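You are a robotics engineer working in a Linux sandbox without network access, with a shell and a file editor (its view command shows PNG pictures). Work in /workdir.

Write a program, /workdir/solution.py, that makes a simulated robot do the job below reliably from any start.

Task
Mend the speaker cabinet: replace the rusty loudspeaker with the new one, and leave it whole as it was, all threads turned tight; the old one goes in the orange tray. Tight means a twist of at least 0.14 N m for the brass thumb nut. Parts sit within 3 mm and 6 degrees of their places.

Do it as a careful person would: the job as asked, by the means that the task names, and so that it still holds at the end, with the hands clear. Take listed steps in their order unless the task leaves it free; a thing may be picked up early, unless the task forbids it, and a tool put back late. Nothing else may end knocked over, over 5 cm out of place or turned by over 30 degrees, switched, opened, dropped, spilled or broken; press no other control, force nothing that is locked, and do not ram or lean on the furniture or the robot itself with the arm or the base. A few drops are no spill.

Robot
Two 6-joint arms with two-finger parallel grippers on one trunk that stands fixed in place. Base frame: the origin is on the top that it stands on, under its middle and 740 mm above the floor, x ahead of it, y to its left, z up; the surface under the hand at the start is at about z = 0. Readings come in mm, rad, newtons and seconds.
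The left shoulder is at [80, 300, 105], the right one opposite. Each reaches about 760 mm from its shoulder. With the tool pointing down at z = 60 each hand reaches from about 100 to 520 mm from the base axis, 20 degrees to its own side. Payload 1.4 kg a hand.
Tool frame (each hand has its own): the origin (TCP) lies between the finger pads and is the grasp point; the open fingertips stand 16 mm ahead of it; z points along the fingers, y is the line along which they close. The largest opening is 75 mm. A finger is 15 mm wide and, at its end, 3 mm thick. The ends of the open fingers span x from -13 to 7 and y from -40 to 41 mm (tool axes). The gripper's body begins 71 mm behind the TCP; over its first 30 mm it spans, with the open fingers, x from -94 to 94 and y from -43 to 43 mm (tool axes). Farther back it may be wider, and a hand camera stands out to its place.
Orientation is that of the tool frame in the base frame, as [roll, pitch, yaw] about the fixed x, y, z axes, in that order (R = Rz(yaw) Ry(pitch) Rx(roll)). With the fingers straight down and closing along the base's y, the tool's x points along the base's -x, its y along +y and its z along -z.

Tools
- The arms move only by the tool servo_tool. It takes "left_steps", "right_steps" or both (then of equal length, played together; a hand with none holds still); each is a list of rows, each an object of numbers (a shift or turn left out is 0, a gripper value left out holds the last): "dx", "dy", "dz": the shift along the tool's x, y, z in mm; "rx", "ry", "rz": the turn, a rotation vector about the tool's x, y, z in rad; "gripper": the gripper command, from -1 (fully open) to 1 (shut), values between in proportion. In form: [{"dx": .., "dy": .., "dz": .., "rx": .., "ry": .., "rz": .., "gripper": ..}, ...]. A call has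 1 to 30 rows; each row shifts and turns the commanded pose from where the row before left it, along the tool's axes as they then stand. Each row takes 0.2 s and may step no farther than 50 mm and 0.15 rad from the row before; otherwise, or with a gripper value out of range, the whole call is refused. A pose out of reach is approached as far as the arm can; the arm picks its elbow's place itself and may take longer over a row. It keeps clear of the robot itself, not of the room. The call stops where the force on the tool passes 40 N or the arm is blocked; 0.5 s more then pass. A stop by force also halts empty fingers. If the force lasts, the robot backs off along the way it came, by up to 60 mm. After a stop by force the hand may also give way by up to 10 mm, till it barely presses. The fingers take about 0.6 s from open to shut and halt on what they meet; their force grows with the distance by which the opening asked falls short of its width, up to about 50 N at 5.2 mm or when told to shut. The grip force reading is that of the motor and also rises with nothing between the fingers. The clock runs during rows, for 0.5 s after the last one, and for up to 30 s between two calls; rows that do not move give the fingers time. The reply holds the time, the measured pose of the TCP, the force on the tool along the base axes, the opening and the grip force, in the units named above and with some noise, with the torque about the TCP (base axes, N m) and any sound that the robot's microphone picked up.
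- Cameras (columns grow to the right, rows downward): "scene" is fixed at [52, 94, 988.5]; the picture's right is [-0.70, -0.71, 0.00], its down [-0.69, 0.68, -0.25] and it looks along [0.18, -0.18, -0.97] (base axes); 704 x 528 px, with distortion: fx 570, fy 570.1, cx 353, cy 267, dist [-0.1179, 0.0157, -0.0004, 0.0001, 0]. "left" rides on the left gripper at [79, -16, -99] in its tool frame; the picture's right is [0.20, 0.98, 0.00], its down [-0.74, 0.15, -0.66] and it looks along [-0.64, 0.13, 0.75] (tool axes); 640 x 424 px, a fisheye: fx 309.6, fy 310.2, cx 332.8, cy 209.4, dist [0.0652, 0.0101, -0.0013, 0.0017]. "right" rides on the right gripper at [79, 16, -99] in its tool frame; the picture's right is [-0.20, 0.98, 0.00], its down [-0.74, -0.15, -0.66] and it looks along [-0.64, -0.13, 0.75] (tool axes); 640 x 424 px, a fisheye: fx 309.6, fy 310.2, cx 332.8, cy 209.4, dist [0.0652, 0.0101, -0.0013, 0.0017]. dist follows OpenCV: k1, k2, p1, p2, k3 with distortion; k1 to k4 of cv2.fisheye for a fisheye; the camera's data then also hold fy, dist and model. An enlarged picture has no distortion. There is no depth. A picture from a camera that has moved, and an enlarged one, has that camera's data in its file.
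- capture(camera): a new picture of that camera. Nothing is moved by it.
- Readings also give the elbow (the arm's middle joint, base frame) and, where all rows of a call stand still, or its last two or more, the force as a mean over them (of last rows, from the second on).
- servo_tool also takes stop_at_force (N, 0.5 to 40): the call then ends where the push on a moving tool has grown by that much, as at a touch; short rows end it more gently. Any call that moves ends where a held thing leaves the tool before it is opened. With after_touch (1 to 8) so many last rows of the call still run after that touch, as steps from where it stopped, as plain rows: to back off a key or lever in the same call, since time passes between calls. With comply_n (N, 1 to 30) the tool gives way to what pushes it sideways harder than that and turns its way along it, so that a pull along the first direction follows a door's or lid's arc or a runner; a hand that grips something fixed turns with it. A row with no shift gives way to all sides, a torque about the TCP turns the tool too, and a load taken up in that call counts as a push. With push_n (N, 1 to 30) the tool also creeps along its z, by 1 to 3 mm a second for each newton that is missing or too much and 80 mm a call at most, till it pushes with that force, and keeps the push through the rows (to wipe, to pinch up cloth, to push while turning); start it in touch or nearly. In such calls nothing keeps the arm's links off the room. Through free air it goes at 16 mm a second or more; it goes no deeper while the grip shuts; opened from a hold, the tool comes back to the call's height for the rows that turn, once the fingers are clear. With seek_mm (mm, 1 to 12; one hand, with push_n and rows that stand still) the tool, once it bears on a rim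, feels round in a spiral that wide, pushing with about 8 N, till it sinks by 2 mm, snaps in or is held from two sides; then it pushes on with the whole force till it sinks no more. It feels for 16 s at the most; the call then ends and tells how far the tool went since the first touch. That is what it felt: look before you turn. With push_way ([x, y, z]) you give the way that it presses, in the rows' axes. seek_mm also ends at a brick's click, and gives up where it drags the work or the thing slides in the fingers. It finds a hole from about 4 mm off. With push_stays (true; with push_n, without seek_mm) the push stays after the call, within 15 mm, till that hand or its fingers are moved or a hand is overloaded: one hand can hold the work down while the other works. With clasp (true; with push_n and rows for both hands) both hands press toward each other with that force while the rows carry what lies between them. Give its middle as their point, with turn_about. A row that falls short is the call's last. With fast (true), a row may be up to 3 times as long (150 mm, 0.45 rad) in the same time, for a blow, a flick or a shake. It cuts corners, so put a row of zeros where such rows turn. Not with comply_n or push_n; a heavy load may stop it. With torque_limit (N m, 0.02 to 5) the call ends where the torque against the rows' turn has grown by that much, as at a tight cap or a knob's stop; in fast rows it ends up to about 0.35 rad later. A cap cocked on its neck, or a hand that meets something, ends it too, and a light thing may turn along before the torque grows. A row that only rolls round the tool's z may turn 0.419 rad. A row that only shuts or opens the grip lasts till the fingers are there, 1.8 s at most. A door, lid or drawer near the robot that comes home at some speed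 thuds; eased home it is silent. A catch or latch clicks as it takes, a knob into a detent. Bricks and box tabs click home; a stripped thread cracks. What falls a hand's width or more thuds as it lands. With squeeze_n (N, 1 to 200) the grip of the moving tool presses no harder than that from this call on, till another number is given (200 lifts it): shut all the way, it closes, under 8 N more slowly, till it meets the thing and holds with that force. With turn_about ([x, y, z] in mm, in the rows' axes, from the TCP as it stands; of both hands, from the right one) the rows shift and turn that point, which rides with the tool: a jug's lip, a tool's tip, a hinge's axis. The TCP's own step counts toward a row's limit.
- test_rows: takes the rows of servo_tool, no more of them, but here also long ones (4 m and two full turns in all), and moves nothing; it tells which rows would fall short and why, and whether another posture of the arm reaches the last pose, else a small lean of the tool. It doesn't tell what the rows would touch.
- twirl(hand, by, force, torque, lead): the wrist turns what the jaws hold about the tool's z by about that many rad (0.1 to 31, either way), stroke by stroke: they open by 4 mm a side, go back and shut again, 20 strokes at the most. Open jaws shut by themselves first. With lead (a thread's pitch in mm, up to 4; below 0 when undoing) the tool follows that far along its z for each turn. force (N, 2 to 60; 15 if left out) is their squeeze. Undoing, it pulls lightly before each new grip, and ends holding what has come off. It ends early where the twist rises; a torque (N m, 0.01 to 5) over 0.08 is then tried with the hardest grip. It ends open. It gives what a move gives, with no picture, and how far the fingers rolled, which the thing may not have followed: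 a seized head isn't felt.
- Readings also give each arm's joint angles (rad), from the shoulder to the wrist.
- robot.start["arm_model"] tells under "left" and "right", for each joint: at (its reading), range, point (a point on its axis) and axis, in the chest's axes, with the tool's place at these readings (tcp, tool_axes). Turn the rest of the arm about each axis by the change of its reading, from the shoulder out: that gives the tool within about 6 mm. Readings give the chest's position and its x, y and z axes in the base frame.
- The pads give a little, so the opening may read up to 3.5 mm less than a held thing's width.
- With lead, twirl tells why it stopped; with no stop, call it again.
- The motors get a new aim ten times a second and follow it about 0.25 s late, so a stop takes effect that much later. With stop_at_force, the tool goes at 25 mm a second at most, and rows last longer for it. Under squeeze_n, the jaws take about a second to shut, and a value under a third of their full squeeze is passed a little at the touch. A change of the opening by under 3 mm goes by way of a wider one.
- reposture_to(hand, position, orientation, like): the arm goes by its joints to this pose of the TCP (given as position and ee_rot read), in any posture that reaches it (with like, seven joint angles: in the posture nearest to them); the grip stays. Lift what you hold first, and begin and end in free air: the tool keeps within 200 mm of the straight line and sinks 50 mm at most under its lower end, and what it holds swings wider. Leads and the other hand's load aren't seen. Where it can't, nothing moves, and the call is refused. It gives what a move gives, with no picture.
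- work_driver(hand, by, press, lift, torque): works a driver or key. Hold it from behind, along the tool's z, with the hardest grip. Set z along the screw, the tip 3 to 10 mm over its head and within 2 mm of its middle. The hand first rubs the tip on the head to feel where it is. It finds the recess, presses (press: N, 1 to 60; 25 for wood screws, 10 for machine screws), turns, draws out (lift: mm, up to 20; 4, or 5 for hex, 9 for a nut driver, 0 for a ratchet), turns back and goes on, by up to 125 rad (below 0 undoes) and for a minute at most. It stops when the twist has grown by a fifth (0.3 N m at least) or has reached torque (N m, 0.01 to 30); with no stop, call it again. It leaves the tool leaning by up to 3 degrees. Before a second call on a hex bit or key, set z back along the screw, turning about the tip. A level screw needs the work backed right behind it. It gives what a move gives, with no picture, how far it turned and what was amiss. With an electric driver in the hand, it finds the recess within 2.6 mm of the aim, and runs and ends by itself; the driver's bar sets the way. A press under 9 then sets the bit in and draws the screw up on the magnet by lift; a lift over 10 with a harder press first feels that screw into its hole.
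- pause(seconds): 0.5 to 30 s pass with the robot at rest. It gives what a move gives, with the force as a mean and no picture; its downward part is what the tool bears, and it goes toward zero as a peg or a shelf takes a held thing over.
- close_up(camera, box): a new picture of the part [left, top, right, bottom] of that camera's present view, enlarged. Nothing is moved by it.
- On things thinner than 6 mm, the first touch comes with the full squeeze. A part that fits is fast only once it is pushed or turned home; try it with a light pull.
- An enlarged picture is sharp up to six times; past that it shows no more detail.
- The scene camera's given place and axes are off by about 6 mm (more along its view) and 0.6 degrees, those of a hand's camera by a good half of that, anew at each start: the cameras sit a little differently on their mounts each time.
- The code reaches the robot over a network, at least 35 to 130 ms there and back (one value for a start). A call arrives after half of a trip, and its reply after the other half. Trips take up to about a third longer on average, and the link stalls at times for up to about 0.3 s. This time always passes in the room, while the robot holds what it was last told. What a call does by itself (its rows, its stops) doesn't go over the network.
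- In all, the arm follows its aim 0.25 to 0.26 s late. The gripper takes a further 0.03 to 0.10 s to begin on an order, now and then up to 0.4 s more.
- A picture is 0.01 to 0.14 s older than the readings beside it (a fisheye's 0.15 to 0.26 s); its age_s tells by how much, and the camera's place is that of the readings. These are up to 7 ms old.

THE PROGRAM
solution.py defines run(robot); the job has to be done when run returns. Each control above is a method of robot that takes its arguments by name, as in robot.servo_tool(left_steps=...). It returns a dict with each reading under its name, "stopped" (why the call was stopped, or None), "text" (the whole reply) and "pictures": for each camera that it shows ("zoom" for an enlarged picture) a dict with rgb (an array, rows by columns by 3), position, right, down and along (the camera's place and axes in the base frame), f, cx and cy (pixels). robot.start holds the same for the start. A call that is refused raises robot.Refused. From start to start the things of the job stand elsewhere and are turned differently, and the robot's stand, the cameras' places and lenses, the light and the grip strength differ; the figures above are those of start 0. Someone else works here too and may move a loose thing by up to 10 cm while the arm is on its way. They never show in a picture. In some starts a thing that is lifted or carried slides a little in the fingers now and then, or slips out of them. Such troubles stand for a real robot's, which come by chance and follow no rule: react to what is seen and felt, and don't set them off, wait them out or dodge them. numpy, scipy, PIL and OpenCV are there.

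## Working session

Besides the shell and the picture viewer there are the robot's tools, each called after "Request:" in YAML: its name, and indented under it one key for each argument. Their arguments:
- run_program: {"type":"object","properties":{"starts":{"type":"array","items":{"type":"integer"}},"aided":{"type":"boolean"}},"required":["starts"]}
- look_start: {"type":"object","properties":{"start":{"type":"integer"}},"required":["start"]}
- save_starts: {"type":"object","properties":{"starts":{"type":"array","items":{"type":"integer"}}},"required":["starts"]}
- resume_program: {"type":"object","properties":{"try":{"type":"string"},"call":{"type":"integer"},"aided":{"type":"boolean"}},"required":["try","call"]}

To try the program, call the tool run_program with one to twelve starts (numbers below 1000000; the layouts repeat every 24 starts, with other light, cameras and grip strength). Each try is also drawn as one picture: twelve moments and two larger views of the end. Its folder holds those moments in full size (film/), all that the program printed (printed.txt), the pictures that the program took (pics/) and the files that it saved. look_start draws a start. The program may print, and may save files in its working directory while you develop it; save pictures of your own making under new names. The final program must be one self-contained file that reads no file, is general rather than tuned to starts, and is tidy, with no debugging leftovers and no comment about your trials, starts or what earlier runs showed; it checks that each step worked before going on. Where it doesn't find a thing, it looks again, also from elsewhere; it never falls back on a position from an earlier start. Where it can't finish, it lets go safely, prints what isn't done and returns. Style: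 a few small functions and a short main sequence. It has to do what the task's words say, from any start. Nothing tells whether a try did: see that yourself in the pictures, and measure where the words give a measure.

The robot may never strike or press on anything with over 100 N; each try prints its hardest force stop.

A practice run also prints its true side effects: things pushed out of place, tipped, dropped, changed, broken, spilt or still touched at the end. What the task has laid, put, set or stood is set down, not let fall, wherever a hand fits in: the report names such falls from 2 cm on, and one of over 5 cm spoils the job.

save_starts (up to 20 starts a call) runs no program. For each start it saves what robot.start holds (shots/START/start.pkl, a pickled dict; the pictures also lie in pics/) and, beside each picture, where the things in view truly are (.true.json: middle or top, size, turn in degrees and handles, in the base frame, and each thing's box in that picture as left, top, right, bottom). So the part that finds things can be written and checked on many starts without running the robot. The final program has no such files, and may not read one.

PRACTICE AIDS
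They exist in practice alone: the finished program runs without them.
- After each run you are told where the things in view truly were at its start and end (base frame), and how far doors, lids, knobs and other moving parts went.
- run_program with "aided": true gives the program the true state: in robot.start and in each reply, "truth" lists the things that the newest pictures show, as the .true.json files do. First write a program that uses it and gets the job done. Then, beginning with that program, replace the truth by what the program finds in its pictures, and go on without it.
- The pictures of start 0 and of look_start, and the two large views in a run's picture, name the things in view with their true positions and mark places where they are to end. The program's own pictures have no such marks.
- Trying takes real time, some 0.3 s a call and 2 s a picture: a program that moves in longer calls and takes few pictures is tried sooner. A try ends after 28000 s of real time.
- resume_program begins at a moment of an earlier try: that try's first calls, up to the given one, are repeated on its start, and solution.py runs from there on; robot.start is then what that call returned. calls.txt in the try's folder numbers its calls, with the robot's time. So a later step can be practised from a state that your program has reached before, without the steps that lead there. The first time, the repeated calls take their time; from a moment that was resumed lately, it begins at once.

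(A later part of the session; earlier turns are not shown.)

```bash
cd /workdir/dev; cat core.py
```

```text
"""Swap the loudspeaker of a speaker cabinet with the right arm, guided by its hand camera."""
from contextlib import suppress
from dataclasses import dataclass
from itertools import product
from typing import Callable

import cv2
import numpy as np
from scipy.ndimage import gaussian_filter1d
from scipy.optimize import least_squares
from scipy.spatial.transform import Rotation

UP = np.array([0.0, 0.0, 1.0])
TIP = 14.5
MOUNT_AXES = [[-0.20265, -0.73818, -0.64344], [0.97925, -0.15268, -0.13326], [0.00013, -0.6571, 0.7538]]
MOUNT_PLACE = [79.0, 16.0, -99.4]
BODY = [(x, y, -68) for x in (-94, -45, 15) for y in (-43, 0, 43)] + [(-94, -43, -101), (-94, 43, -101), (96, 16, -99), (79, 33, -99), (79, -1, -99), (83, 16, -80)]
BRIGHT, RED, BRASS, BLUE, EITHER = range(5)
ANY_COLOUR = np.float32([1, 0.6, 0, 0.6])
CELL = 4.0
TABLE = np.moveaxis(np.mgrid[0:560:CELL, -800:240:CELL, 0:1], 0, -1)[:, :, 0]


class Trouble(Exception):
    """The job can't go on."""


class Upset(Trouble):
    """Something slipped, moved or didn't fit: the step has to be begun again."""


# ---------------------------------------------------------------- poses

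def pose(place=(0, 0, 0), turn=(0, 0, 0)):
    T = np.eye(4)
    turn = np.asarray(turn, float)
    T[:3, :3] = cv2.Rodrigues(turn)[0] if turn.ndim == 1 else Rotation.from_matrix(turn).as_matrix()
    T[:3, 3] = place
    return T


def inverse(T):
    out = np.eye(4)
    out[:3, :3] = T[:3, :3].T
    out[:3, 3] = -T[:3, :3].T @ T[:3, 3]
    return out


def apply(T, points):
    return np.asarray(points) @ T[:3, :3].T + T[:3, 3]


def turn_of(T):
    return Rotation.from_matrix(T[:3, :3]).as_rotvec()


def yaw_of(T):
    return np.arctan2(T[1, 0], T[0, 0])


def gap(A, B):
    """Shift and turn, in the outer axes, that take pose A to pose B."""
    return np.r_[B[:3, 3] - A[:3, 3], turn_of(B @ inverse(A))]


def flat(place, yaw=0.0):
    return pose(place, yaw * UP)


def hanging(place, yaw=0.0, lean=0.0):
    """Hand pose with the fingers down; at yaw 0 the camera is on the robot's side."""
    return flat(place, yaw) @ pose(turn=(0, np.pi - lean, 0))


def raised(T, height):
    return pose(height * UP) @ T


def skew(grasp):
    """How far a grasp, in a thing's frame, is from one straight down on its middle."""
    return np.arccos(np.clip(-grasp[2, 2], -1, 1)) + max(abs(grasp[0, 3]) - 10, 0) / 20


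def way_out(hand):
    """The way up between the fingers."""
    way = UP - hand[2, 1] * hand[:3, 1]
    return way / np.linalg.norm(way)


def between(A, B, stride):
    """Evenly spaced poses on the straight way from A to B."""
    way = gap(A, B)
    count = int(np.ceil(max(np.linalg.norm(way[:3]) / stride, np.linalg.norm(way[3:]) / 0.135, 1)))
    return [pose(A[:3, 3] + s * way[:3], s * way[3:]) @ pose(turn=A[:3, :3]) for s in np.arange(1, count + 1) / count]


def wrap(angle, period=2 * np.pi):
    return (angle + period / 2) % period - period / 2


# ---------------------------------------------------------------- outlines
# An outline has one row per sample: point, tangent, and the colour channel that rises to the tangent's left.

def line(a, b, channel, n):
    a, b = np.array(a, float), np.array(b, float)
    share = (np.arange(n)[:, None] + 0.5) / n
    return np.c_[a + (b - a) * share, np.tile((b - a) / np.linalg.norm(b - a), (n, 1)), np.full(n, channel)]


def circle(centre, radius, channel, n, sense=1):
    angle = (np.arange(n) + 0.5) * 2 * np.pi / n
    out = np.c_[np.cos(angle), np.sin(angle), 0 * angle]
    return np.c_[centre + radius * out, sense * np.cross(UP, out), np.full(n, channel)]


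def near_rim(eye, radius, height, n):
    rim = circle((0, 0, height), radius, EITHER, n)
    return rim[rim[:, :2] @ eye[:2] > 3 * radius ** 2]


def drum(eye, radius, bottom, top, channel, n):
    """Silhouette of a cylinder about z, seen from any side."""
    parts, bearing, off = [], np.arctan2(eye[1], eye[0]), np.hypot(*eye[:2])
    for z in (bottom, top):
        rim = circle((0, 0, z), radius, channel, n, np.sign(eye[2] - z))
        parts.append(rim[(rim[:, :2] @ eye[:2] > radius ** 2) == ((eye[2] > z) != (z == top))])
    for side in (-1, 1):
        ends = apply(flat((0, 0, 0), bearing + side * np.arccos(radius / max(off, radius))), [(radius, 0, bottom), (radius, 0, top)])
        parts.append(line(*ends[::side], channel, int(n * (top - bottom) / (6.3 * radius) * off / np.linalg.norm(eye))))
    return np.vstack(parts)


def beside(rows, eye, height, radius):
    """The rows that show beside a disc about z."""
    share = (height - rows[:, 2:3]) / (eye[2] - rows[:, 2:3])
    return rows[np.linalg.norm(rows[:, :2] + (eye[:2] - rows[:, :2]) * share, axis=1) > radius]


def cabinet_outline(eye):
    parts = [drum(eye, 51.57, 12.1, 16.7, BRIGHT, 72) * (1, 1, 1, -1, -1, -1, 1)]
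    for out, far, half in (((1, 0, 0), 105, 75), ((0, 1, 0), 75, 105), ((-1, 0, 0), 105, 75), ((0, -1, 0), 75, 105)):
        out = np.array(out, float)
        along, side = np.cross(UP, out), eye @ out

        def rounded(axis, radius):
            sight = np.array([axis - side, 30.64 - eye[2]])
            sight *= radius / np.linalg.norm(sight)
            return (axis - sight[1]) * out + (30.64 + sight[0]) * UP

        if side < far:
            mid = rounded(far - 1.36, 1.36)
            parts.append(line(mid - along * (half - 4), mid + along * (half - 4), RED, half // 2))
        mid = (far - 7.95) * out + 12.1 * UP if side < far - 8 else rounded(far - 6.59, -1.36)
        parts.append(line(mid - along * (half - 16), mid + along * (half - 16), BRIGHT, half // 4))
    label = [(-90, -63.55, 12.1), (-20, -63.55, 12.1), (-20, -54.5, 12.1), (-90, -54.5, 12.1)]
    parts += [line(label[i], label[(i + 1) % 4], BRIGHT, (14, 3)[i % 2]) for i in range(4) if i or eye[1] > -75]
    return np.vstack(parts)


def nut_outline(eye):
    parts = [drum(eye, 10.87, 3.75, 13, BRASS, 96), beside(drum(eye, 6.9, 0, 3.7, BRASS, 60), eye, 3.75, 11.5)]
    slant = (eye[2] - 8) / np.linalg.norm(eye)
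    if slant > 0.2:
        parts += [near_rim(eye, 10.87, 13, 48), circle((0, 0, 13), 2.8, EITHER, 40)]
    if slant < -0.2:
        parts[0] = beside(parts[0], eye, 0, 6.9)
        parts += [near_rim(eye, 10.87, 3.75, 48), near_rim(eye, 6.9, 3.75, 48), near_rim(eye, 6.9, 0, 48), circle((0, 0, 0), 3.7, EITHER, 24)]
    return np.vstack(parts)


def bar_outline(eye):
    faces = {0: eye[2] < 0, 9: eye[2] > 9}
    parts = [circle((x, 0, z), 4, EITHER, 24) for x in (-60, 60) for z in faces if faces[z] and abs(eye[2]) > 0.3 * np.linalg.norm(eye)]
    corners = np.array([(-68, -10), (68, -10), (71, -7), (71, 7), (68, 10), (-68, 10), (-71, 7), (-71, -7)])
    for a, b, n in zip(corners, np.roll(corners, -1, 0), (30, 3, 12, 3) * 2):
        facing = (eye[:2] - a) @ (b[1] - a[1], a[0] - b[0]) > 0
        parts += [line((*a, z), (*b, z), EITHER, n) for z in faces if faces[z] != facing]
    return np.vstack(parts)


def speaker_outline(eye, disc=EITHER):
    flange = np.vstack([drum(eye, 46, 0, 2.5, EITHER, 96), circle((0, 0, 5), 39.6, EITHER, 24)])
    magnet = np.vstack([circle((0, 0, z), 21.7, EITHER, 40) for z in (33.2, 36.3)])
    facing = magnet[:, :2] @ eye[:2] > 1000
    return np.vstack([circle((0, 0, 38), 17, disc, 48), magnet[facing == (magnet[:, 2] < 35)], beside(beside(flange, eye, 38, 24), eye, 21, 24)])


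def new_speaker_outline(eye):
    return speaker_outline(eye, BLUE)


def tray_outline(eye):
    parts = []
    for out, far, half in (((1, 0, 0), 64, 70), ((0, 1, 0), 80, 54), ((-1, 0, 0), 64, 70), ((0, -1, 0), 80, 54)):
        out = np.array(out, float)
        mid = far * out + 24 * UP if eye @ out < far + 0.15 * eye[2] else (far - 4) * out
        parts.append(line(mid - np.cross(UP, out) * half, mid + np.cross(UP, out) * half, RED, half // 2))
    return np.vstack(parts)


def finger_outline(eye):
    edges = [((5.35, -37.5, 14.5), (-3.85, -37.5, 14.5)), ((-5.68, -37.52, 14.02), (-24.35, -38.19, -4.59)),
             ((7.11, -43.34, -7.65), (5.68, -41.05, 13.93)), ((7.98, -46.41, -20.9), (7.74, -45.21, -17.27)),
             ((-3.19, 37.5, 14.32), (5.59, 37.5, 14.48)), ((-25.36, 38.25, -6.11), (-5.32, 37.52, 14.12)),
             ((5.7, 41.05, 13.64), (7.28, 44.25, -10.18)), ((7.56, 45.01, -14.53), (7.83, 46.42, -18.56))]
    return np.vstack([line(a, b, BRIGHT, 14) for a, b in edges])


def hand_hulls(opening):
    """Convex pieces, in the hand's frame, that cover the fingers and the gripper's body."""
    hulls = [[(x, y, -60) for x in (14, -95) for y in np.linspace(-70, 70, 8)]]
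    for side in (-1, 1):
        tip = [(x, y, TIP + 1) for x in (6.5, -5) for y in (-0.6, 4.4)]
        waist = [(x, y, -12) for x in (8.5, -31) for y in (-0.6, 8)]
        root = [(x, y, -60) for x in (12, -60) for y in (-0.6, 30)]
        hulls += [[(x, side * (y + opening / 2), z) for x, y, z in part] for part in (tip + waist, waist + root)]
    return hulls


def finger_points(opening):
    z = np.linspace(-60, TIP, 14)
    back, front, thick = (np.interp(z, (-60, -12, TIP), ends) for ends in ((-60, -31, -5), (12, 8.5, 6), (20, 8, 4)))
    return np.vstack([np.c_[x, side * (opening / 2 + y), z] for x in np.linspace(back, front, 5) for y in (0 * z, thick) for side in (-1, 1)])


# ---------------------------------------------------------------- pictures

def project(pic, points):
    x, y, z = np.moveaxis(points, -1, 0)
    if pic.get("model") == "fisheye":
        r = np.hypot(x, y) + 1e-9
        angle = np.arctan2(r, z)
        scale = angle * np.polyval([*pic["dist"][::-1], 1], angle ** 2) / r
    else:
        scale = 1 / np.maximum(z, 1.0)
        if "dist" in pic:
            k = pic["dist"]
            scale = scale * np.polyval([k[4], k[1], k[0], 1], np.minimum((x * x + y * y) * scale ** 2, 1.0))
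    return np.stack([pic["cx"] + pic["f"] * x * scale, pic["cy"] + pic.get("fy", pic["f"]) * y * scale], -1)


def sample(image, pixels):
    pixels = pixels.astype(np.float32)
    return cv2.remap(image, pixels[..., 0], pixels[..., 1], cv2.INTER_LINEAR)


class View:
    """A picture, its camera's pose, and a mask of what isn't hidden."""

    def __init__(self, pic, camera):
        self.pic, self.camera = pic, camera
        red, green, blue = np.moveaxis(pic["rgb"].astype(np.float32), -1, 0)
        brass = 150 * (red + green - 2 * blue) / (red + green + 16)
        self.channels = np.dstack([(red + green + blue) / 3, 2 * (red - green), brass, blue - red])
        self.clear = np.zeros(red.shape, np.uint8)
        self.clear[4:-4, 4:-4] = 1

    def pixels(self, points, frame=np.eye(4)):
        return project(self.pic, apply(inverse(self.camera) @ frame, points))

    def hide(self, frame, hulls):
        for hull in hulls:
            corners = np.clip(self.pixels(np.array(hull, float), frame), -5000, 5000)
            cv2.fillConvexPoly(self.clear, cv2.convexHull(np.int32(corners)), 0)
        return self

    def edges(self, frame, outline, reach):
        """For each sample: the best edge within `reach` pixels, its normal, its weight, and whether it is in view."""
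        at = self.pixels(outline[:, :3], frame)
        along = self.pixels(outline[:, :3] + 0.1 * outline[:, 3:6], frame) - at
        along /= np.linalg.norm(along, axis=1, keepdims=True) + 1e-12
        normal = along[:, ::-1] * (1, -1)
        step = 1.0 if reach > 5 else 0.5
        offsets = np.arange(-reach - 2, reach + 2.1, step)
        grid = at[:, None] + offsets[:, None] * normal[:, None]
        values = sum(sample(self.channels, grid + k * along[:, None]) for k in range(-2, 3)) / 5
        rows, channel = np.arange(len(at)), outline[:, 6:].astype(int)
        slopes = gaussian_filter1d(values, (0.8 if reach < 8 else 1.3) / step, axis=1, order=1) / step
        slope = np.where(channel == EITHER, np.linalg.norm(slopes * ANY_COLOUR, axis=2), slopes[rows, :, channel[:, 0] % EITHER])
        contrast = slope / np.where(channel == BRASS, 70, gaussian_filter1d(values[..., BRIGHT], 2 / step) + 15)
        peak = (slope >= np.roll(slope, -1, 1)) & (slope > np.roll(slope, 1, 1)) & (abs(offsets) <= reach)
        peak &= sample(self.clear, grid) > 0
        merit = np.where(peak, (np.minimum(contrast, 0.12) + 0.1 * contrast) * np.exp(-0.5 * (offsets / reach) ** 2), -1)
        best = np.clip(merit.argmax(1), 1, len(offsets) - 2)
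        a, b, c = (slope[rows, best + k] for k in (-1, 0, 1))
        offset = offsets[best] + step * np.clip(0.5 * (a - c) / np.minimum(a - 2 * b + c, -1e-6), -1, 1)
        shown = sample(self.clear, at[:, None])[:, 0] > 0
        weight = shown * peak[rows, best] * np.clip((contrast[rows, best] - 0.02) / 0.04, 0, 1)
        return at + offset[:, None] * normal, normal, weight, shown

    def candidates(self, outline, centre, span, frames, cell, count=4):
        """The frames, shifted level to within `span` of a centre, whose outlines match the picture best."""
        eye = self.camera[:3, 3] - centre
        shapes = [outline(apply(inverse(frame), eye)) for frame in frames]
        n = int(span / cell)
        rim = int(max(abs(apply(frame, shape[:, :3])[:, :2]).max() for frame, shape in zip(frames, shapes)) / cell) + 2
        ticks = np.arange(-n - rim, n + rim + 1) * cell
        plane = np.dstack([*np.meshgrid(ticks, ticks, indexing="ij"), np.zeros((len(ticks),) * 2)]) + centre
        layers, scores = {}, []

        def layer(level, channel):
            if (level, channel) not in layers:
                at = self.pixels(plane + level * UP)
                image, shown = cv2.GaussianBlur(sample(self.channels, at), (0, 0), 1), cv2.erode(sample(self.clear, at), None)
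                scale = 0.06 * (70 if channel == BRASS else image[..., BRIGHT] + 15)
                slopes = np.array(np.gradient(image, axis=(0, 1))) * (shown / scale)[..., None]
                strongest = np.argmax(np.hypot(*slopes) * (ANY_COLOUR if channel == EITHER else np.eye(4)[channel]), -1)
                layers[level, channel] = [*np.take_along_axis(slopes, strongest[None, ..., None], -1)[..., 0], shown]
            return layers[level, channel]

        for frame, shape in zip(frames, shapes):
            shape = shape[::len(shape) // 70 + 1]
            total, seen = np.zeros((2, 2 * n + 1, 2 * n + 1), np.float32)
            points, along = apply(frame, shape[:, :3]), shape[:, 3:6] @ frame[:3, :3].T
            along = along[:, :2] - along[:, 2:] * eye[:2] / eye[2] + 1e-9
            along /= np.linalg.norm(along, axis=1, keepdims=True)
            for (i, j, k), (tx, ty), channel in zip(np.int32(np.round(points / cell)) + (rim, rim, 0), along.tolist(), shape[:, 6]):
                gx, gy, shown = (part[i:i + 2 * n + 1, j:j + 2 * n + 1] for part in layer(k * cell, int(channel)))
                across = gy * tx - gx * ty
                total += np.clip((abs(across) if channel == EITHER else across) - 1.5 * abs(gx * tx + gy * ty), 0, 1)
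                seen += shown
            scores.append(total / np.maximum(seen, 0.6 * len(shape)))
        scores, axes, found = np.array(scores), np.array(frames)[:, :3, 2], []
        for _ in range(count):
            k, i, j = np.unravel_index(scores.argmax(), scores.shape)
            found.append((pose(plane[i + rim, j + rim]) @ frames[k], scores[k, i, j]))
            scores[axes @ axes[k] > 0.9, max(i - 5, 0):i + 6, max(j - 5, 0):j + 6] = 0
        return found

    def tints(self, points=TABLE):
        """The tint at each point of a grid, and which of them are in view."""
        at = self.pixels(points)
        logs = np.log(sample(cv2.GaussianBlur(self.pic["rgb"], (0, 0), 1), at) + np.float32(4))
        return logs[..., 1:2] - logs[..., ::2], (sample(self.clear, at) > 0) & (apply(inverse(self.camera), points)[..., 2] > 0)

    def spoke_turn(self, frame):
        """How far a speaker's six spokes are turned from its frame's x."""
        ring = circle((0, 0, 12), 33, BRIGHT, 120)[:, :3]
        facing = np.maximum(ring[:, :2] @ apply(inverse(frame), self.camera[:3, 3])[:2], 0)
        light = np.log(sample(self.channels, self.pixels(ring, frame)[None])[0, :, BRIGHT] + 10)
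        spoke = facing * (light > np.mean(np.percentile(light[facing > 0], (15, 75))))
        return np.angle(spoke @ (ring[:, 0] + 1j * ring[:, 1]) ** 6) / 6


def fit(views, guess, outline, doubt, reach, axes=np.eye(4)):
    """Fit a thing's outline to the edges in the views. `doubt` is the guess's spread along and about `axes`.

    Returns the pose and the share of the visible outline that lies on an edge."""
    x, prior = np.zeros(6), np.diag(1 / np.square(doubt))

    def placed(x):
        return guess @ axes @ pose(x[:3], x[3:]) @ inverse(axes)

    def misses(x):
        frame = placed(x)
        return np.concatenate([((v.pixels(o[:, :3], frame) - e[0]) * e[1]).sum(1) for v, o, e in zip(views, shapes, found)])

    for span in [s for s in (40, 28, 20, 14, 9, 6, 4, 3, 3) if s <= reach]:
        shapes = [outline(apply(inverse(placed(x)), v.camera[:3, 3])) for v in views]
        found = [v.edges(placed(x), o, span) for v, o in zip(views, shapes)]
        weight, shown = (np.concatenate([e[k] for e in found]) for k in (2, 3))
        miss = misses(x)
        slope = np.stack([(misses(x + d) - miss) * 1e4 for d in np.eye(6) * 1e-4], 1)
        for tolerance in (0.6, 0.35, 0.25, 0.2):
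            w = weight / (1 + (miss / (span * tolerance)) ** 2) ** 2 / (0.3 * span) ** 2
            change = -np.linalg.solve(slope.T @ (slope * w[:, None]) + prior, slope.T @ (w * miss) + prior @ x)
            x, miss = x + change, miss + slope @ change
    near = abs(miss) < np.where(np.vstack(shapes)[:, 6] == BRASS, 2, 1.2)
    return placed(x), (weight * near).sum() / max(shown.sum(), 0.35 * len(shown))


def best(results):
    return max(results, key=lambda result: result[1])


def search(views, guess, outline, doubt, reach, spread):
    """The best fit from a small grid of starting places."""
    starts = [guess @ pose((x, y, 0)) for x in (0, -spread, spread) for y in (0, -spread, spread)]
    return best(fit(views, start, outline, doubt, reach) for start in starts)


# ---------------------------------------------------------------- the arm

class Arm:
    """The right arm, moved by where its fingers truly are rather than where they are read."""

    def __init__(self, robot):
        self.robot, self.reply = robot, robot.start
        model = robot.start["arm_model"]["right"]
        self.used = [i for i, axis in enumerate(model["axis"]) if any(axis)]
        chest = np.array(robot.start["chest position"])
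        self.axes = np.array(model["axis"])[self.used]
        self.axes /= np.linalg.norm(self.axes, axis=1, keepdims=True)
        self.pivots = np.array(model["point"])[self.used] + chest
        self.home, self.limits = np.array(model["at"])[self.used], np.array(model["range"])[self.used]
        self.home_tool = pose(model["tcp"] + chest, np.transpose(model["tool_axes"]))
        self.wrist = [self.pivots[4] - 43 * self.axes[4] + a * self.axes[3] + b * UP for a in (-29, 29) for b in (-29, 29)]
        self.errors = np.zeros(20)
        self.mount = pose(MOUNT_PLACE, MOUNT_AXES)

    def chain(self, joints):
        frames = [np.eye(4)]
        for axis, pivot, angle in zip(self.axes, self.pivots, joints - self.home):
            frames.append(frames[-1] @ pose(pivot, axis * angle) @ pose(-pivot))
        return frames[1:]

    def read_at(self, joints):
        return self.chain(joints)[-1] @ self.home_tool

    def bearing(self, place):
        return np.arctan2(*(place[:2] - self.pivots[0, :2])[::-1])

    def true_at(self, joints, errors=None):
        """The hand's pose with joint offsets, sag, and small errors of base and tool."""
        e = self.errors if errors is None else errors
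        sag = np.r_[0, e[18:20] * (np.sin(joints[1]) - 0.3, np.sin(joints[1] + joints[2]) - 1), 0, 0, 0]
        return pose(e[6:9], e[9:12]) @ self.read_at(joints + e[:6] + sag) @ pose(e[12:15], e[15:18])

    def solve(self, target, model, joints=None):
        """Joint angles at which `model` gives the target, or None."""
        if joints is None:
            bearing = self.bearing(target[:, 3])
            joints = np.array([bearing, 0.3, 1.6, 1.25, 1.57, wrap(bearing + np.pi - yaw_of(target))])
        for _ in range(25):
            here = model(joints)
            miss = gap(here, target)
            if abs(miss * (1, 1, 1, 300, 300, 300)).max() < 0.01:
                return joints
            frames = self.chain(joints)
            axes = np.array([f[:3, :3] @ a for f, a in zip(frames, self.axes)])
            arms = here[:3, 3] - np.array([apply(f, p) for f, p in zip(frames, self.pivots)])
            change = np.linalg.lstsq(np.c_[np.cross(axes, arms), axes].T, miss, rcond=None)[0]
            joints = joints + change / max(1, abs(change).max() / 0.4)
        return None

    def posture(self, target, joints):
        """Joint angles for a pose; where the wrist can't bend far enough, the hand leans outward instead."""
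        bearing = self.bearing(target[:, 3])
        axis = np.array([np.sin(bearing), -np.cos(bearing), 0])
        for lean in np.arange(0, 0.7, 0.012):
            found = self.solve(pose(target[:3, 3], lean * axis) @ pose(turn=target[:3, :3]), self.true_at, joints)
            if found is not None and found[3] < self.limits[3, 1] - 0.015 and found[2] > 0.45:
                return found
        raise Trouble("a pose is out of reach")

    def slack(self, joints):
        return min((joints - self.limits[:, 0]).min(), (self.limits[:, 1] - joints).min())

    def arc(self, start, end, stride=25.0, turn=0.13, lead=1.0):
        """Poses on the way round the arm's base; with `lead` under 1 the hand turns early, over 1 late."""
        def polar(T):
            bearing = self.bearing(T[:, 3])
            tilt = (flat((0, 0, 0), -bearing) @ T @ hanging((0, 0, 0)))[:3, :3]
            return np.r_[bearing, np.hypot(*(T[:2, 3] - self.pivots[0, :2])), T[2, 3], Rotation.from_matrix(tilt).as_euler("ZYX")]

        def along(share):
            state = a + (b - a) * np.repeat([share, share ** lead if lead >= 1 else 1 - (1 - share) ** (1 / lead)], 3)
            tilt = pose((state[1], 0, state[2]), Rotation.from_euler("ZYX", state[3:]).as_matrix())
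            return flat((*self.pivots[0, :2], 0), state[0]) @ tilt @ hanging((0, 0, 0))

        a, b = polar(start), polar(end)
        length = np.linalg.norm((b - a)[:3] * (max(a[1], b[1]), 1, 1))
        angle = abs(b[0] - a[0]) + np.linalg.norm((b - a)[3:]) * max(lead, 1 / lead)
        count = int(max(length / stride, angle / turn)) + 1
        return [along(k / count) for k in range(1, count + 1)]

    def joints(self):
        turn = Rotation.from_euler("xyz", self.reply["right_ee_rot"]).as_matrix()
        coarse = np.array(self.reply["right_joint angles"])[self.used]
        fine = self.solve(pose(self.reply["right_position"], turn), self.read_at, coarse)
        return coarse if fine is None else fine

    def hand(self):
        return self.true_at(self.joints())

    def opening(self):
        return self.reply["right_gripper_width"]

    def push(self):
        return self.reply["right_force"][2]

    def twist(self):
        return self.reply["right_moment"][2]

    def call(self, rows, **options):
        self.reply = self.robot.servo_tool(right_steps=rows, **options)
        return self.reply["stopped"]

    def follow(self, poses, **options):
        """Go through the poses, one a row; returns why the move was stopped, if it was."""
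        joints, rows = self.joints(), []
        last = self.read_at(joints)
        for target in poses:
            joints = self.posture(target, joints)
            step, last = inverse(last) @ self.read_at(joints), self.read_at(joints)
            rows.append(dict(zip(("dx", "dy", "dz", "rx", "ry", "rz"), map(float, np.r_[step[:3, 3], turn_of(step)]))))
        for first in range(0, len(rows), 30):
            if self.call(rows[first:first + 30], **options):
                break
        return self.reply["stopped"]

    def move(self, target, stride=25.0, **options):
        return self.follow(between(self.hand(), target, stride), **options)

    def grip(self, opening, **options):
        self.call([{"gripper": float(np.clip(1 - opening / 37.5, -1, 1))}, {}], **options)

    def picture(self, box=None):
        if box is None:
            return self.robot.capture(camera="right")["pictures"]["right"]
        return self.robot.close_up(camera="right", box=[int(v) for v in box])["pictures"]["zoom"]

    def view(self, pic, joints):
        hand = self.true_at(joints)
        return View(pic, hand @ self.mount).hide(hand, hand_hulls(self.opening()))

    def calibrate(self, sightings, cabinet):
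        """Fit the arm's errors to (joints, hand pose in the cabinet's frame) pairs.

        Returns the cabinet's pose and the largest miss in mm."""
        doubt = np.r_[0.01, 0.015, 0.02, 0.04, 0.04, 0.05, [30] * 3, [0.008] * 3, [1.5] * 3, [0.007] * 3, 0.02, 0.02]

        def misses(x):
            frame = flat((x[20], x[21], 0), x[22])
            seen = [gap(self.true_at(q, x[:20]), frame @ hand) / np.r_[[0.5] * 3, [0.0025] * 3] for q, hand in sightings]
            anchor = gap(self.true_at(self.home, x[:20]), self.home_tool)[:3] / 5
            return np.r_[np.concatenate(seen), x[:20] / doubt, anchor]

        start = np.r_[self.errors, cabinet[:2, 3], yaw_of(cabinet)]
        x = least_squares(misses, start, x_scale=np.r_[doubt, 5, 5, 0.05], loss="soft_l1", f_scale=2, max_nfev=25).x
        self.errors, cabinet = x[:20], flat((x[20], x[21], 0), x[22])
        return cabinet, max(np.linalg.norm(gap(self.true_at(q), cabinet @ hand)[:3]) for q, hand in sightings)
```

```bash
cd /workdir/dev; sed -n 1,390p job.py
```

```text
# ---------------------------------------------------------------- things

@dataclass(eq=False)
class Thing:
    name: str
    outline: Callable
    half: tuple             # its footprint is a box of these half sides,
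    radius: float           # widened all round by this
    height: float
    blocks: list            # what the hand must miss: x, y, half sides, radius and top of each prism
    cell: float             # the grid on which it is searched for
    sure: float             # the fit score at which it counts as seen
    contact: float = 0      # the pads take it at this height,
    depth: float = 0        # this far ahead of the TCP
    width: float = 0
    pose: np.ndarray = None
    astray: bool = False    # it may lie askew, and at any height

    def frame(self):
        return self.pose if self.astray else level(self.pose)

    def distance(self, points):
        local = apply(inverse(self.pose), points)[..., :2]
        return np.linalg.norm(np.maximum(abs(local) - self.half, 0), axis=-1) - self.radius

    def covers(self, frame):
        return self.pose is not None and bool(self.distance(frame[:3, 3]) <= 0)

    def clearance(self, points):
        """How far the points keep from its blocks; being just over one counts for more than being beside it."""
        local, blocks = apply(inverse(self.frame()), points)[:, None], np.array(self.blocks)
        out = abs(local[..., :2] - blocks[:, :2]) - blocks[:, 2:4]
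        aside = np.linalg.norm(np.maximum(out, 0), axis=-1) + np.minimum(out.max(-1), 0) - blocks[:, 4]
        return np.maximum(aside, 3 * (local[..., 2] - blocks[:, 5]) + 9).min()

    def hull(self):
        rim = circle((0, 0, 0), 1, BRIGHT, 16)[:, :3]
        rim = (self.radius + 2) * rim + np.sign(rim) * (*self.half, 0)
        return np.vstack([rim, rim + self.height * UP])

    def lowest(self, frame):
        return apply(frame, self.hull())[:, 2].min()

    def stands(self, yaw=0.0):
        """Upright poses at the origin, turned finely enough for a search."""
        yaws = np.arange(0, 2 * np.pi, 2 * self.cell / max(self.half)) if any(self.half) else [0]
        return [flat((0, 0, 0), yaw + turn) for turn in yaws]

    def attitudes(self, cell):
        """Poses with its middle at the origin, in which it may have come to rest."""
        if any(self.half):
            tilts = [(0, 0, 0), (0, 0.15, 0), (0, 0.3, 0), (np.pi / 2, 0, 0)]
            turns = [stand @ pose(turn=tilt) for stand in self.stands() for tilt in tilts]
        else:
            step, most = 3.3 * cell / self.radius, np.pi if self.radius < self.height else 0.85
            turns = [turn @ pose(turn=(0, tilt, 0)) for tilt in np.linspace(0, most, int(most / step) + 2)
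                     for turn in turned((0, 0, 0), int(2 * np.pi * np.sin(tilt) / step) + 1)]
        return [turn @ pose(-self.height / 2 * UP) for turn in turns]

    def across(self, grasp):
        return self.height if abs(grasp[2, 1]) > 0.7 else self.width

    def grasps(self, lean):
        """Hand poses in its frame that lean so far from the vertical, with the fingertips above what it rests on."""
        frame = self.frame()
        sides = [(turn, self.depth) for turn in turned(self.contact * UP, 2 if any(self.half) else 16)]
        faces = [(pose(self.height / 2 * UP, (turn, 0, 0)), 11.5) for turn in (-np.pi / 2, np.pi / 2) if self.height < self.width < 30]
        for (pinch, depth), x in product(sides + faces, set(np.linspace(-0.7, 0.7, 5) * self.half[0])):
            up = (frame @ pinch)[2]
            if abs(up[1]) < 0.72:
                grasp = pose((x, 0, 0)) @ pinch @ hanging((0, 0, 0), 0, lean + np.arctan2(-up[0], up[2])) @ pose((0, 0, -depth))
                tips = apply(frame @ grasp, finger_points(self.across(grasp) + PLAY))[:, 2].min()
                rise = np.clip(self.lowest(frame) + 1.5 - tips, 0, 3)
                yield inverse(frame) @ pose(rise * way_out(frame @ grasp)) @ frame @ grasp


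@dataclass
class Place:
    base: Thing             # what the place belongs to; None for the table
    poses: list             # equally good poses in the base's frame
    entry: float            # the height over them at which a thing is still clear
    aim: float              # how well it must be lined up there
    within: float           # how near it must end

    def frame(self):
        return np.eye(4) if self.base is None else self.base.frame()


def turned(place, count):
    return [flat(place, 2 * np.pi * k / count) for k in range(count)]


def level(frame, height=None):
    return flat((*frame[:2, 3], frame[2, 3] if height is None else height), yaw_of(frame))


FLOOR, BAR_SEAT, NUT_SEAT, THREAD_END, TRAY_FLOOR = 12.1, 49.3, 58.2, 63.2, 4.0
STUDS = (-60.0, 60.0)
CLEAR, PLAY = 84.0, 12.0
CABINET = [(0, 0, 0, 0, 52, 16.7), (80, 45, 13, 19, 0, 39)] + [
    block for s in (-1, 1) for block in ((0, 71 * s, 105, 4, 0, 32), (101 * s, 0, 4, 75, 0, 32), (60 * s, 0, 0, 0, 6, 49), (60 * s, 0, 0, 0, 3, 71))]
TRAY = [block for s in (-1, 1) for block in ((62 * s, 0, 2, 80, 0, 25), (0, 78 * s, 64, 2, 0, 25))]
SPEAKER = [(0, 0, 0, 0, radius, top) for radius, top in ((46, 3), (38, 8), (30, 15), (22, 38))]
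MIDDLE = np.array([250.0, -250.0])
SURVEY = [((250, -330, 160), -0.4, 0.1), ((200, -230, 165), 0.5, 0.05), ((290, -250, 155), 0.1, 0.3)]
ROUND = [((-30, -40, 150), -0.4, 0.1), ((-30, 40, 155), 0.3, 0.25), ((0, 30, 115), 0.8, 0),
         ((0, -20, 115), 1.4, 0), ((0, 0, 115), -1.1, 0), ((20, -30, 110), 0, 0)]


# ---------------------------------------------------------------- looking about

class Bench:
    """What is known of the table and the things on it, and how the hand gets about among them."""

    def __init__(self, robot):
        self.arm = Arm(robot)
        self.cabinet = Thing("cabinet", cabinet_outline, (105, 75), 0, 71, CABINET, 4, 0.5)
        self.tray = Thing("tray", tray_outline, (64, 80), 0, 25, TRAY, 4, 0.62)
        self.bar = Thing("clamp bar", bar_outline, (71, 10), 0, 9, [(0, 0, 71, 10, 0, 9)], 2, 0.55, 6, 11.5, 20)
        self.nuts = [Thing("thumb nut", nut_outline, (0, 0), 11, 13, [(0, 0, 0, 0, 11, 13)], 1.5, 0.6, 8.4, 9.1, 21.5) for _ in STUDS]
        self.rusty = Thing("rusty loudspeaker", speaker_outline, (0, 0), 46, 38, SPEAKER, 2.5, 0.42, 28.5, 8.5, 43.5)
        self.new = Thing("new loudspeaker", new_speaker_outline, (0, 0), 46, 38, SPEAKER, 2.5, 0.45, 28.5, 8.5, 43.5)
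        self.things = [self.cabinet, self.tray, self.bar, self.rusty, self.new, *self.nuts]
        self.held = self.hold = self.dropped = self.green = None
        self.side, self.wall, self.gripped, self.failed = 0.0, -np.inf, 0.0, []
        self.bare, self.unknown = np.zeros(TABLE.shape[:2], bool), np.zeros(TABLE.shape[:2])

    def others(self, thing=None):
        return [t for t in self.things if t.pose is not None and t is not thing and t is not self.held]

    def floor(self, frame):
        return FLOOR if self.cabinet.covers(frame) else TRAY_FLOOR if self.tray.covers(frame) else 0.0

    def view(self):
        view = self.arm.view(self.arm.picture(), self.arm.joints())
        return view.hide(self.arm.hand() @ self.hold, [self.held.hull()]) if self.held else view

    def close_up(self, thing, frame):
        """An enlarged view round a pose of a thing."""
        arm = self.arm
        seen = inverse(arm.hand() @ arm.mount) @ frame
        pixels = project(arm.robot.start["pictures"]["right"], apply(seen, thing.outline(inverse(seen)[:3, 3])[:, :3]))
        return arm.view(arm.picture(np.clip(np.r_[pixels.min(0) - 65, pixels.max(0) + 65], 0, (640, 424) * 2)), arm.joints())

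    def map_table(self, view):
        """Note the bare table in a view; returns the cells in view that aren't bare."""
        tint, shown = view.tints()
        bare = shown & (abs(tint - self.green) < (0.075, 0.12)).all(-1)
        self.bare |= cv2.morphologyEx(np.uint8(bare), cv2.MORPH_OPEN, np.ones((3, 3))) > 0
        self.wall = TABLE[0, self.bare.sum(0) >= 8, 1].min(initial=MIDDLE[1])
        known = np.any([self.bare] + [thing.distance(TABLE) < 10 for thing in self.others() if not thing.astray], 0)
        self.unknown = CELL * cv2.distanceTransform(np.uint8(~known), cv2.DIST_L2, 5)
        return shown & ~bare

    def note(self, thing, frame, view):
        """Give a thing the pose in which it was seen; what lies in it goes along."""
        if thing is self.new:
            frame = frame @ flat((0, 0, 0), view.spoke_turn(frame))
        if thing is self.bar and frame[2, 2] < 0:
            frame = frame @ pose(thing.height * UP, (np.pi, 0, 0))
        if thing.pose is not None and thing in (self.bar, self.tray) and frame[:3, 0] @ thing.pose[:3, 0] < 0:
            frame = frame @ flat((0, 0, 0), np.pi)
        if thing in (self.cabinet, self.tray):
            for part in [t for t in self.others(thing) if thing.covers(t.pose)]:
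                part.pose = frame @ inverse(thing.pose) @ part.pose
        thing.pose = frame

    def possible(self, thing, frame):
        """Whether a thing can lie so: borne by something, and not where another of its shape is known to be."""
        foot = raised(frame @ pose(thing.height / 2 * UP), -thing.height / 2)
        if any(t.covers(foot) and (t.half, t.radius) == (thing.half, thing.radius) for t in self.others(thing)):
            return False
        if thing is not self.cabinet and self.cabinet.covers(foot):
            return thing is not self.tray and FLOOR / 2 < foot[2, 3] < 75
        propped = thing.astray and any(t.distance(foot[:3, 3]) < thing.half[0] + thing.radius for t in self.others(thing))
        return -9 < foot[2, 3] < (50 if propped else self.floor(foot) + 9)

    def coloured(self, thing, frame, view):
        """Whether the tray would be orange at this pose, or a stray bar brass."""
        if thing is not self.tray and not (thing is self.bar and thing.astray):
            return True
        tint, shown = view.tints(apply(frame, thing.outline(100 * UP)[None, :, :3] * (0.85, 0.75, 0.5)))
        over_red, over_blue = (tint[shown] - self.green).T
        right = over_red < -0.52 if thing is self.tray else (over_red + 0.35 * over_blue > -0.25) & (over_blue > 0.1)
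        return right.sum() > 0.5 * len(right)

    def rest(self, thing, frame):
        """The height at which an upright thing near this pose would rest."""
        if thing in (self.cabinet, self.tray):
            return 0.0
        levels = [self.floor(frame)] + [BAR_SEAT, NUT_SEAT, THREAD_END] * self.cabinet.covers(frame)
        return min(levels, key=lambda height: abs(height - frame[2, 3]))

    def spot(self, thing, view, span=130):
        """Whether the thing shows in the view, where it was or round about; it then gets its pose."""
        def fitted(guess, reach=14 if thing.cell > 2 else 9):
            rise, tilt = (0.1 if thing in self.nuts else 1.0, 0.004) if thing.width else (2.5, 0.02)
            doubt = [5, 5, rise, tilt, tilt, 0.05 if any(thing.half) else 1e-4]
            frame, score = fit([view], guess, thing.outline, doubt, reach, pose(turn=guess[:3, :3].T))
            elsewhere, hidden = np.linalg.norm(gap(last, frame)[:2]) > 15, thing is self.tray and self.held is not None
            return frame, (score - 0.13 * elsewhere + 0.2 * hidden) * self.possible(thing, frame) * self.coloured(thing, frame, view)

        last = flat((*self.arm.hand()[:2, 3], 0)) if thing.pose is None else thing.pose
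        rest = self.rest(thing, last)
        results = [fitted(last if thing.astray else level(last, rest), *reach) for reach in ((), (4,))]
        if best(results)[1] < thing.sure + 0.12 and span and not thing.astray:
            for height in {rest, 0.0, FLOOR if thing.width else 0.0}:
                found = view.candidates(thing.outline, level(last, height)[:3, 3], span, thing.stands(yaw_of(last)), thing.cell)
                results += [fitted(guess) for guess, merit in found if merit > 0.55]
        frame, score = best(results)
        if score >= thing.sure:
            self.note(thing, frame, view)
        return score >= thing.sure

    def see(self, thing):
        """Look at a thing from here; returns how far it has moved. A stray one may be hidden by what it lies among."""
        before, view = thing.pose, self.view()
        if thing.astray and self.cabinet.covers(before):
            self.spot(self.cabinet, view, 0)
        if not (self.spot(thing, view) or thing.astray):
            raise Upset("the %s isn't where it was" % thing.name)
        return np.linalg.norm(gap(before, thing.pose)[:2])

    def lookouts(self, thing):
        """Hand poses to look for a thing from: over its last place, round that, then over the whole table."""
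        spots = [(self.arm.pivots[0, :2] + reach * np.array([np.cos(b), np.sin(b)]), 150, yaw)
                 for reach, yaw in ((230, 0), (170, 1.2), (330, 0), (170, -1.2)) for b in (-0.4, -1, 0.3, 0.9)]
        if thing.pose is not None:
            shifts = ((0, 0), (-70, 70), (-70, -70), (60, 70), (60, -70))
            spots = [(thing.pose[:2, 3] + shift, 140 if any(shift) else 115, -self.side) for shift in shifts] + spots
        for place, height, yaw in spots:
            for pull in np.arange(0, 1, 0.1):
                at = place + pull * (MIDDLE - place)
                target = hanging((*at, height), self.arm.bearing(at) + yaw, 0.1) @ pose((35 * thing.astray, 0, 0))
                if self.room(target, 75) > 8:
                    yield target
                    break

    def look_from(self, target):
        self.travel(target)
        view = self.view()
        if self.cabinet.distance(target[:3, 3]) < 20:
            self.spot(self.cabinet, view, 0)
        self.map_table(view)
        return view

    def find(self, thing):
        """Look for a thing until it is seen at rest from above."""
        self.move(self.clear(self.arm.hand()), 10)
        self.arm.grip(75)
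        for _ in range(0 if thing.astray else 5):
            before = thing.pose
            if not any(self.spot(thing, self.look_from(target), 260 if count or before is None else 150)
                       for count, target in enumerate(self.lookouts(thing))):
                break
            if before is not None and np.linalg.norm(gap(before, thing.pose)[:2]) < 15:
                return
        if not (thing.width and self.hunt(thing)):
            raise Trouble("the %s wasn't found" % thing.name)

    def askew(self, thing, views, centre, span, cell, heights):
        """Fits of a thing in any attitude near a place, the best first."""
        def fitted(guess, reach):
            doubt = [8, 8, 8, 0.2, 0.12, 0.05] if any(thing.half) else [8, 8, 8, 0.12, 0.12, 1e-4]
            frame, score = fit(views, guess, thing.outline, doubt, reach, pose(thing.height / 2 * UP))
            return frame, score * self.possible(thing, frame) * any(self.coloured(thing, frame, view) for view in views)

        frames = [raised(frame, height) for frame in thing.attitudes(cell) for height in heights]
        results = [fitted(guess, 20) for view in views for guess, _ in view.candidates(thing.outline, centre, span, frames, cell, 20)]
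        for _ in range(2):
            results.sort(key=lambda result: -result[1])
            results[:6] = [best([result, fitted(result[0], 14)]) for result in results[:6]]
        return sorted(results, key=lambda result: -result[1])

    def inspect(self, nut, sightings):
        """Look closely at the likeliest places of a nut; its hub side, with fewer clear edges, gets a bonus."""
        results = []
        for frame, score in sightings:
            if score > 0.45 and len(results) < 3 and all(np.linalg.norm(gap(frame, other)[:2]) > 15 for other, _ in results):
                fits = self.askew(nut, [self.close_up(nut, frame)], apply(frame, 6.5 * UP), 7, 0.9, [0])
                results.append(best((found, merit + 0.07 * (found[2, 2] < 0.5)) for found, merit in fits))
        return results or [(sightings[0][0], 0)]

    def hunt(self, thing):
        """Whether a thing that may lie askew is found, by pairs of views; a clear sighting ends the search sooner."""
        thing.astray, results = True, []
        for count, target in enumerate(self.lookouts(thing)):
            beside_it = pose((*np.copysign((30, 45), MIDDLE - target[:2, 3]), 0)) @ target
            views = [self.look_from(beside_it), self.look_from(target)]
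            centre, heights = apply(target, (-35, 0, 0)) * (1, 1, 0), thing.height / 2 + np.array([0, 15, 32, 52])
            sightings = self.askew(thing, views, centre, 120, thing.cell, heights)
            results.append((*best(self.inspect(thing, sightings) if thing in self.nuts else sightings), views[1]))
            frame, score, view = best(results)
            if score > max(0.76 - 0.04 * count, 0.6):
                self.note(thing, frame, view)
                rest = level(thing.pose, self.rest(thing, thing.pose))
                if thing.pose[2, 2] > 0.996 and abs(gap(rest, thing.pose)[2]) < 5:
                    thing.pose, thing.astray = rest, False
                return True
        return False

    def room(self, hand, opening, thing=None):
        """How far, in mm, a hand pose keeps from the joints' ends, the wall, the robot, unknown ground and the things."""
        arm = self.arm
        joints = arm.solve(hand, arm.true_at)
        if joints is None:
            return -100.0
        body = np.vstack([apply(hand, BODY), apply(hand @ inverse(arm.read_at(joints)) @ arm.chain(joints)[3], arm.wrist)])
        points = np.vstack([body, apply(hand, finger_points(opening))])
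        cells = np.clip(np.int32((body - TABLE[0, 0])[:, :2] / CELL), 0, np.array(self.bare.shape) - 1)
        gaps = [300 * arm.slack(joints), points[:, 1].min() - self.wall, np.hypot(*points[:, :2].T).min() - 50,
                np.maximum(np.hypot(*(points[:, :2] - arm.pivots[0, :2]).T) - 55, points[:, 2] - 160).min(),
                body[:, 2].min(), (0.6 * body[:, 2] + 20 - self.unknown[cells[:, 0], cells[:, 1]]).min()]
        return min(*gaps, *(t.clearance(points) for t in self.others(thing)), 25) - 2 * abs(joints[5] - self.side)

    def go(self, poses, **options):
        stopped = self.arm.follow(poses, **options)
        if self.held and self.arm.opening() < 0.65 * self.gripped:
            lost = self.dropped = self.held
            frame = self.arm.hand() @ self.hold
            self.held, lost.pose, lost.astray = None, level(frame, self.floor(frame)), True
            raise Upset("the %s slipped out of the fingers" % lost.name)
        return stopped

    def move(self, target, stride=25.0, **options):
        return self.go(between(self.arm.hand(), target, stride), **options)

    def clear(self, hand):
        """The pose straight above at which the hand and its load pass over everything."""
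        lowest = self.held.lowest(hand @ self.hold) if self.held else hand[2, 3] - TIP - 2
        return raised(hand, max(CLEAR - lowest, 0))

    def travel(self, target):
        """Go up, round the base and down to a pose at a clear height."""
        arm, target = self.arm, self.clear(target)
        start = self.clear(arm.hand())
        lead = max((1, 0.4, 2.5), key=lambda lead: min(10, *(self.room(p, arm.opening()) for p in arm.arc(start, target, 60, 0.5, lead))))
        if self.go(between(arm.hand(), start, 15) + arm.arc(start, target, lead=lead) + [target]):
            raise Upset("the arm was stopped on its way")

    def survey(self):
        """Learn how the hand camera sits and how the arm errs, with the cabinet as the gauge; map the table."""
        arm, cabinet, shots, zooms = self.arm, self.cabinet, [], []
        for stand in SURVEY:
            self.travel(hanging(*stand))
            shots.append((arm.picture(), arm.joints()))
            zooms.append(View(arm.picture([220, 120, 460, 300]), arm.mount))
        hand, _ = search([View(pic, arm.mount) for pic, _ in shots], np.eye(4), finger_outline, [4, 4, 4, 0.004, 0.004, 0.004], 14, 4)
        hand, score = fit(zooms, hand, finger_outline, [2, 2, 2, 0.002, 0.002, 0.002], 6)
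        if score < 0.5:
            raise Upset("the fingers don't show clearly")
        arm.mount = inverse(hand) @ arm.mount
        found = [fit([view], guess, cabinet_outline, [15, 15, 15, 0.06, 0.06, 0.08], 20) for view in (arm.view(*shot) for shot in shots)
                 for guess, _ in view.candidates(cabinet_outline, np.r_[MIDDLE + (60, 0), 0], 240, cabinet.stands(), cabinet.cell, 2)]
        frame, score = best(found)
        if score < 0.45:
            raise Upset("the cabinet doesn't show")
        centre, sightings = level(frame, 0)[:3, 3], []
        far = np.clip((np.hypot(*(centre - arm.pivots[0])[:2]) - 280) / 500, 0, 0.25)
        for shift, yaw, lean in ROUND:
            self.travel(hanging(centre + shift, arm.bearing(centre) + yaw, lean + far))
            shots.append((arm.picture(), arm.joints()))
            view = arm.view(*shots[-1])
            seen, score = best(search([view], frame @ turn, cabinet_outline, [15, 15, 15, 0.06, 0.06, 0.08], 28, 10)
                               for turn in turned((0, 0, 0), 1 if sightings else 2))
            if score > 0.55:
                frame = seen
                sightings.append((arm.joints(), inverse(seen) @ arm.hand()))
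        if len(sightings) < 5:
            raise Upset("the cabinet doesn't show clearly")
        frame, miss = arm.calibrate(sightings, frame)
        if miss > 3:
            raise Upset("the sightings of the cabinet disagree")
        cabinet.pose, self.rusty.pose, self.bar.pose = frame, raised(frame, FLOOR), raised(frame, BAR_SEAT)
        for nut, x in zip(self.nuts, STUDS):
            nut.pose = frame @ flat((x, 0, NUT_SEAT))
        views = [arm.view(*shot) for shot in shots]
        tint = np.vstack([tint[shown] for tint, shown in (view.tints() for view in views[:3])])
        self.green = np.median(tint[tint[:, 0] >= np.percentile(tint[:, 0], 80)], 0)
        for view in views:
            self.map_table(view)
        self.find(self.new)
        self.find(self.tray)

    def parking(self, thing):
        """A free place on the table, near the cabinet and within easy reach."""
        free = cv2.morphologyEx(np.uint8(self.bare), cv2.MORPH_CLOSE, np.ones((3, 3))) > 0
        for other in self.others(thing):
```

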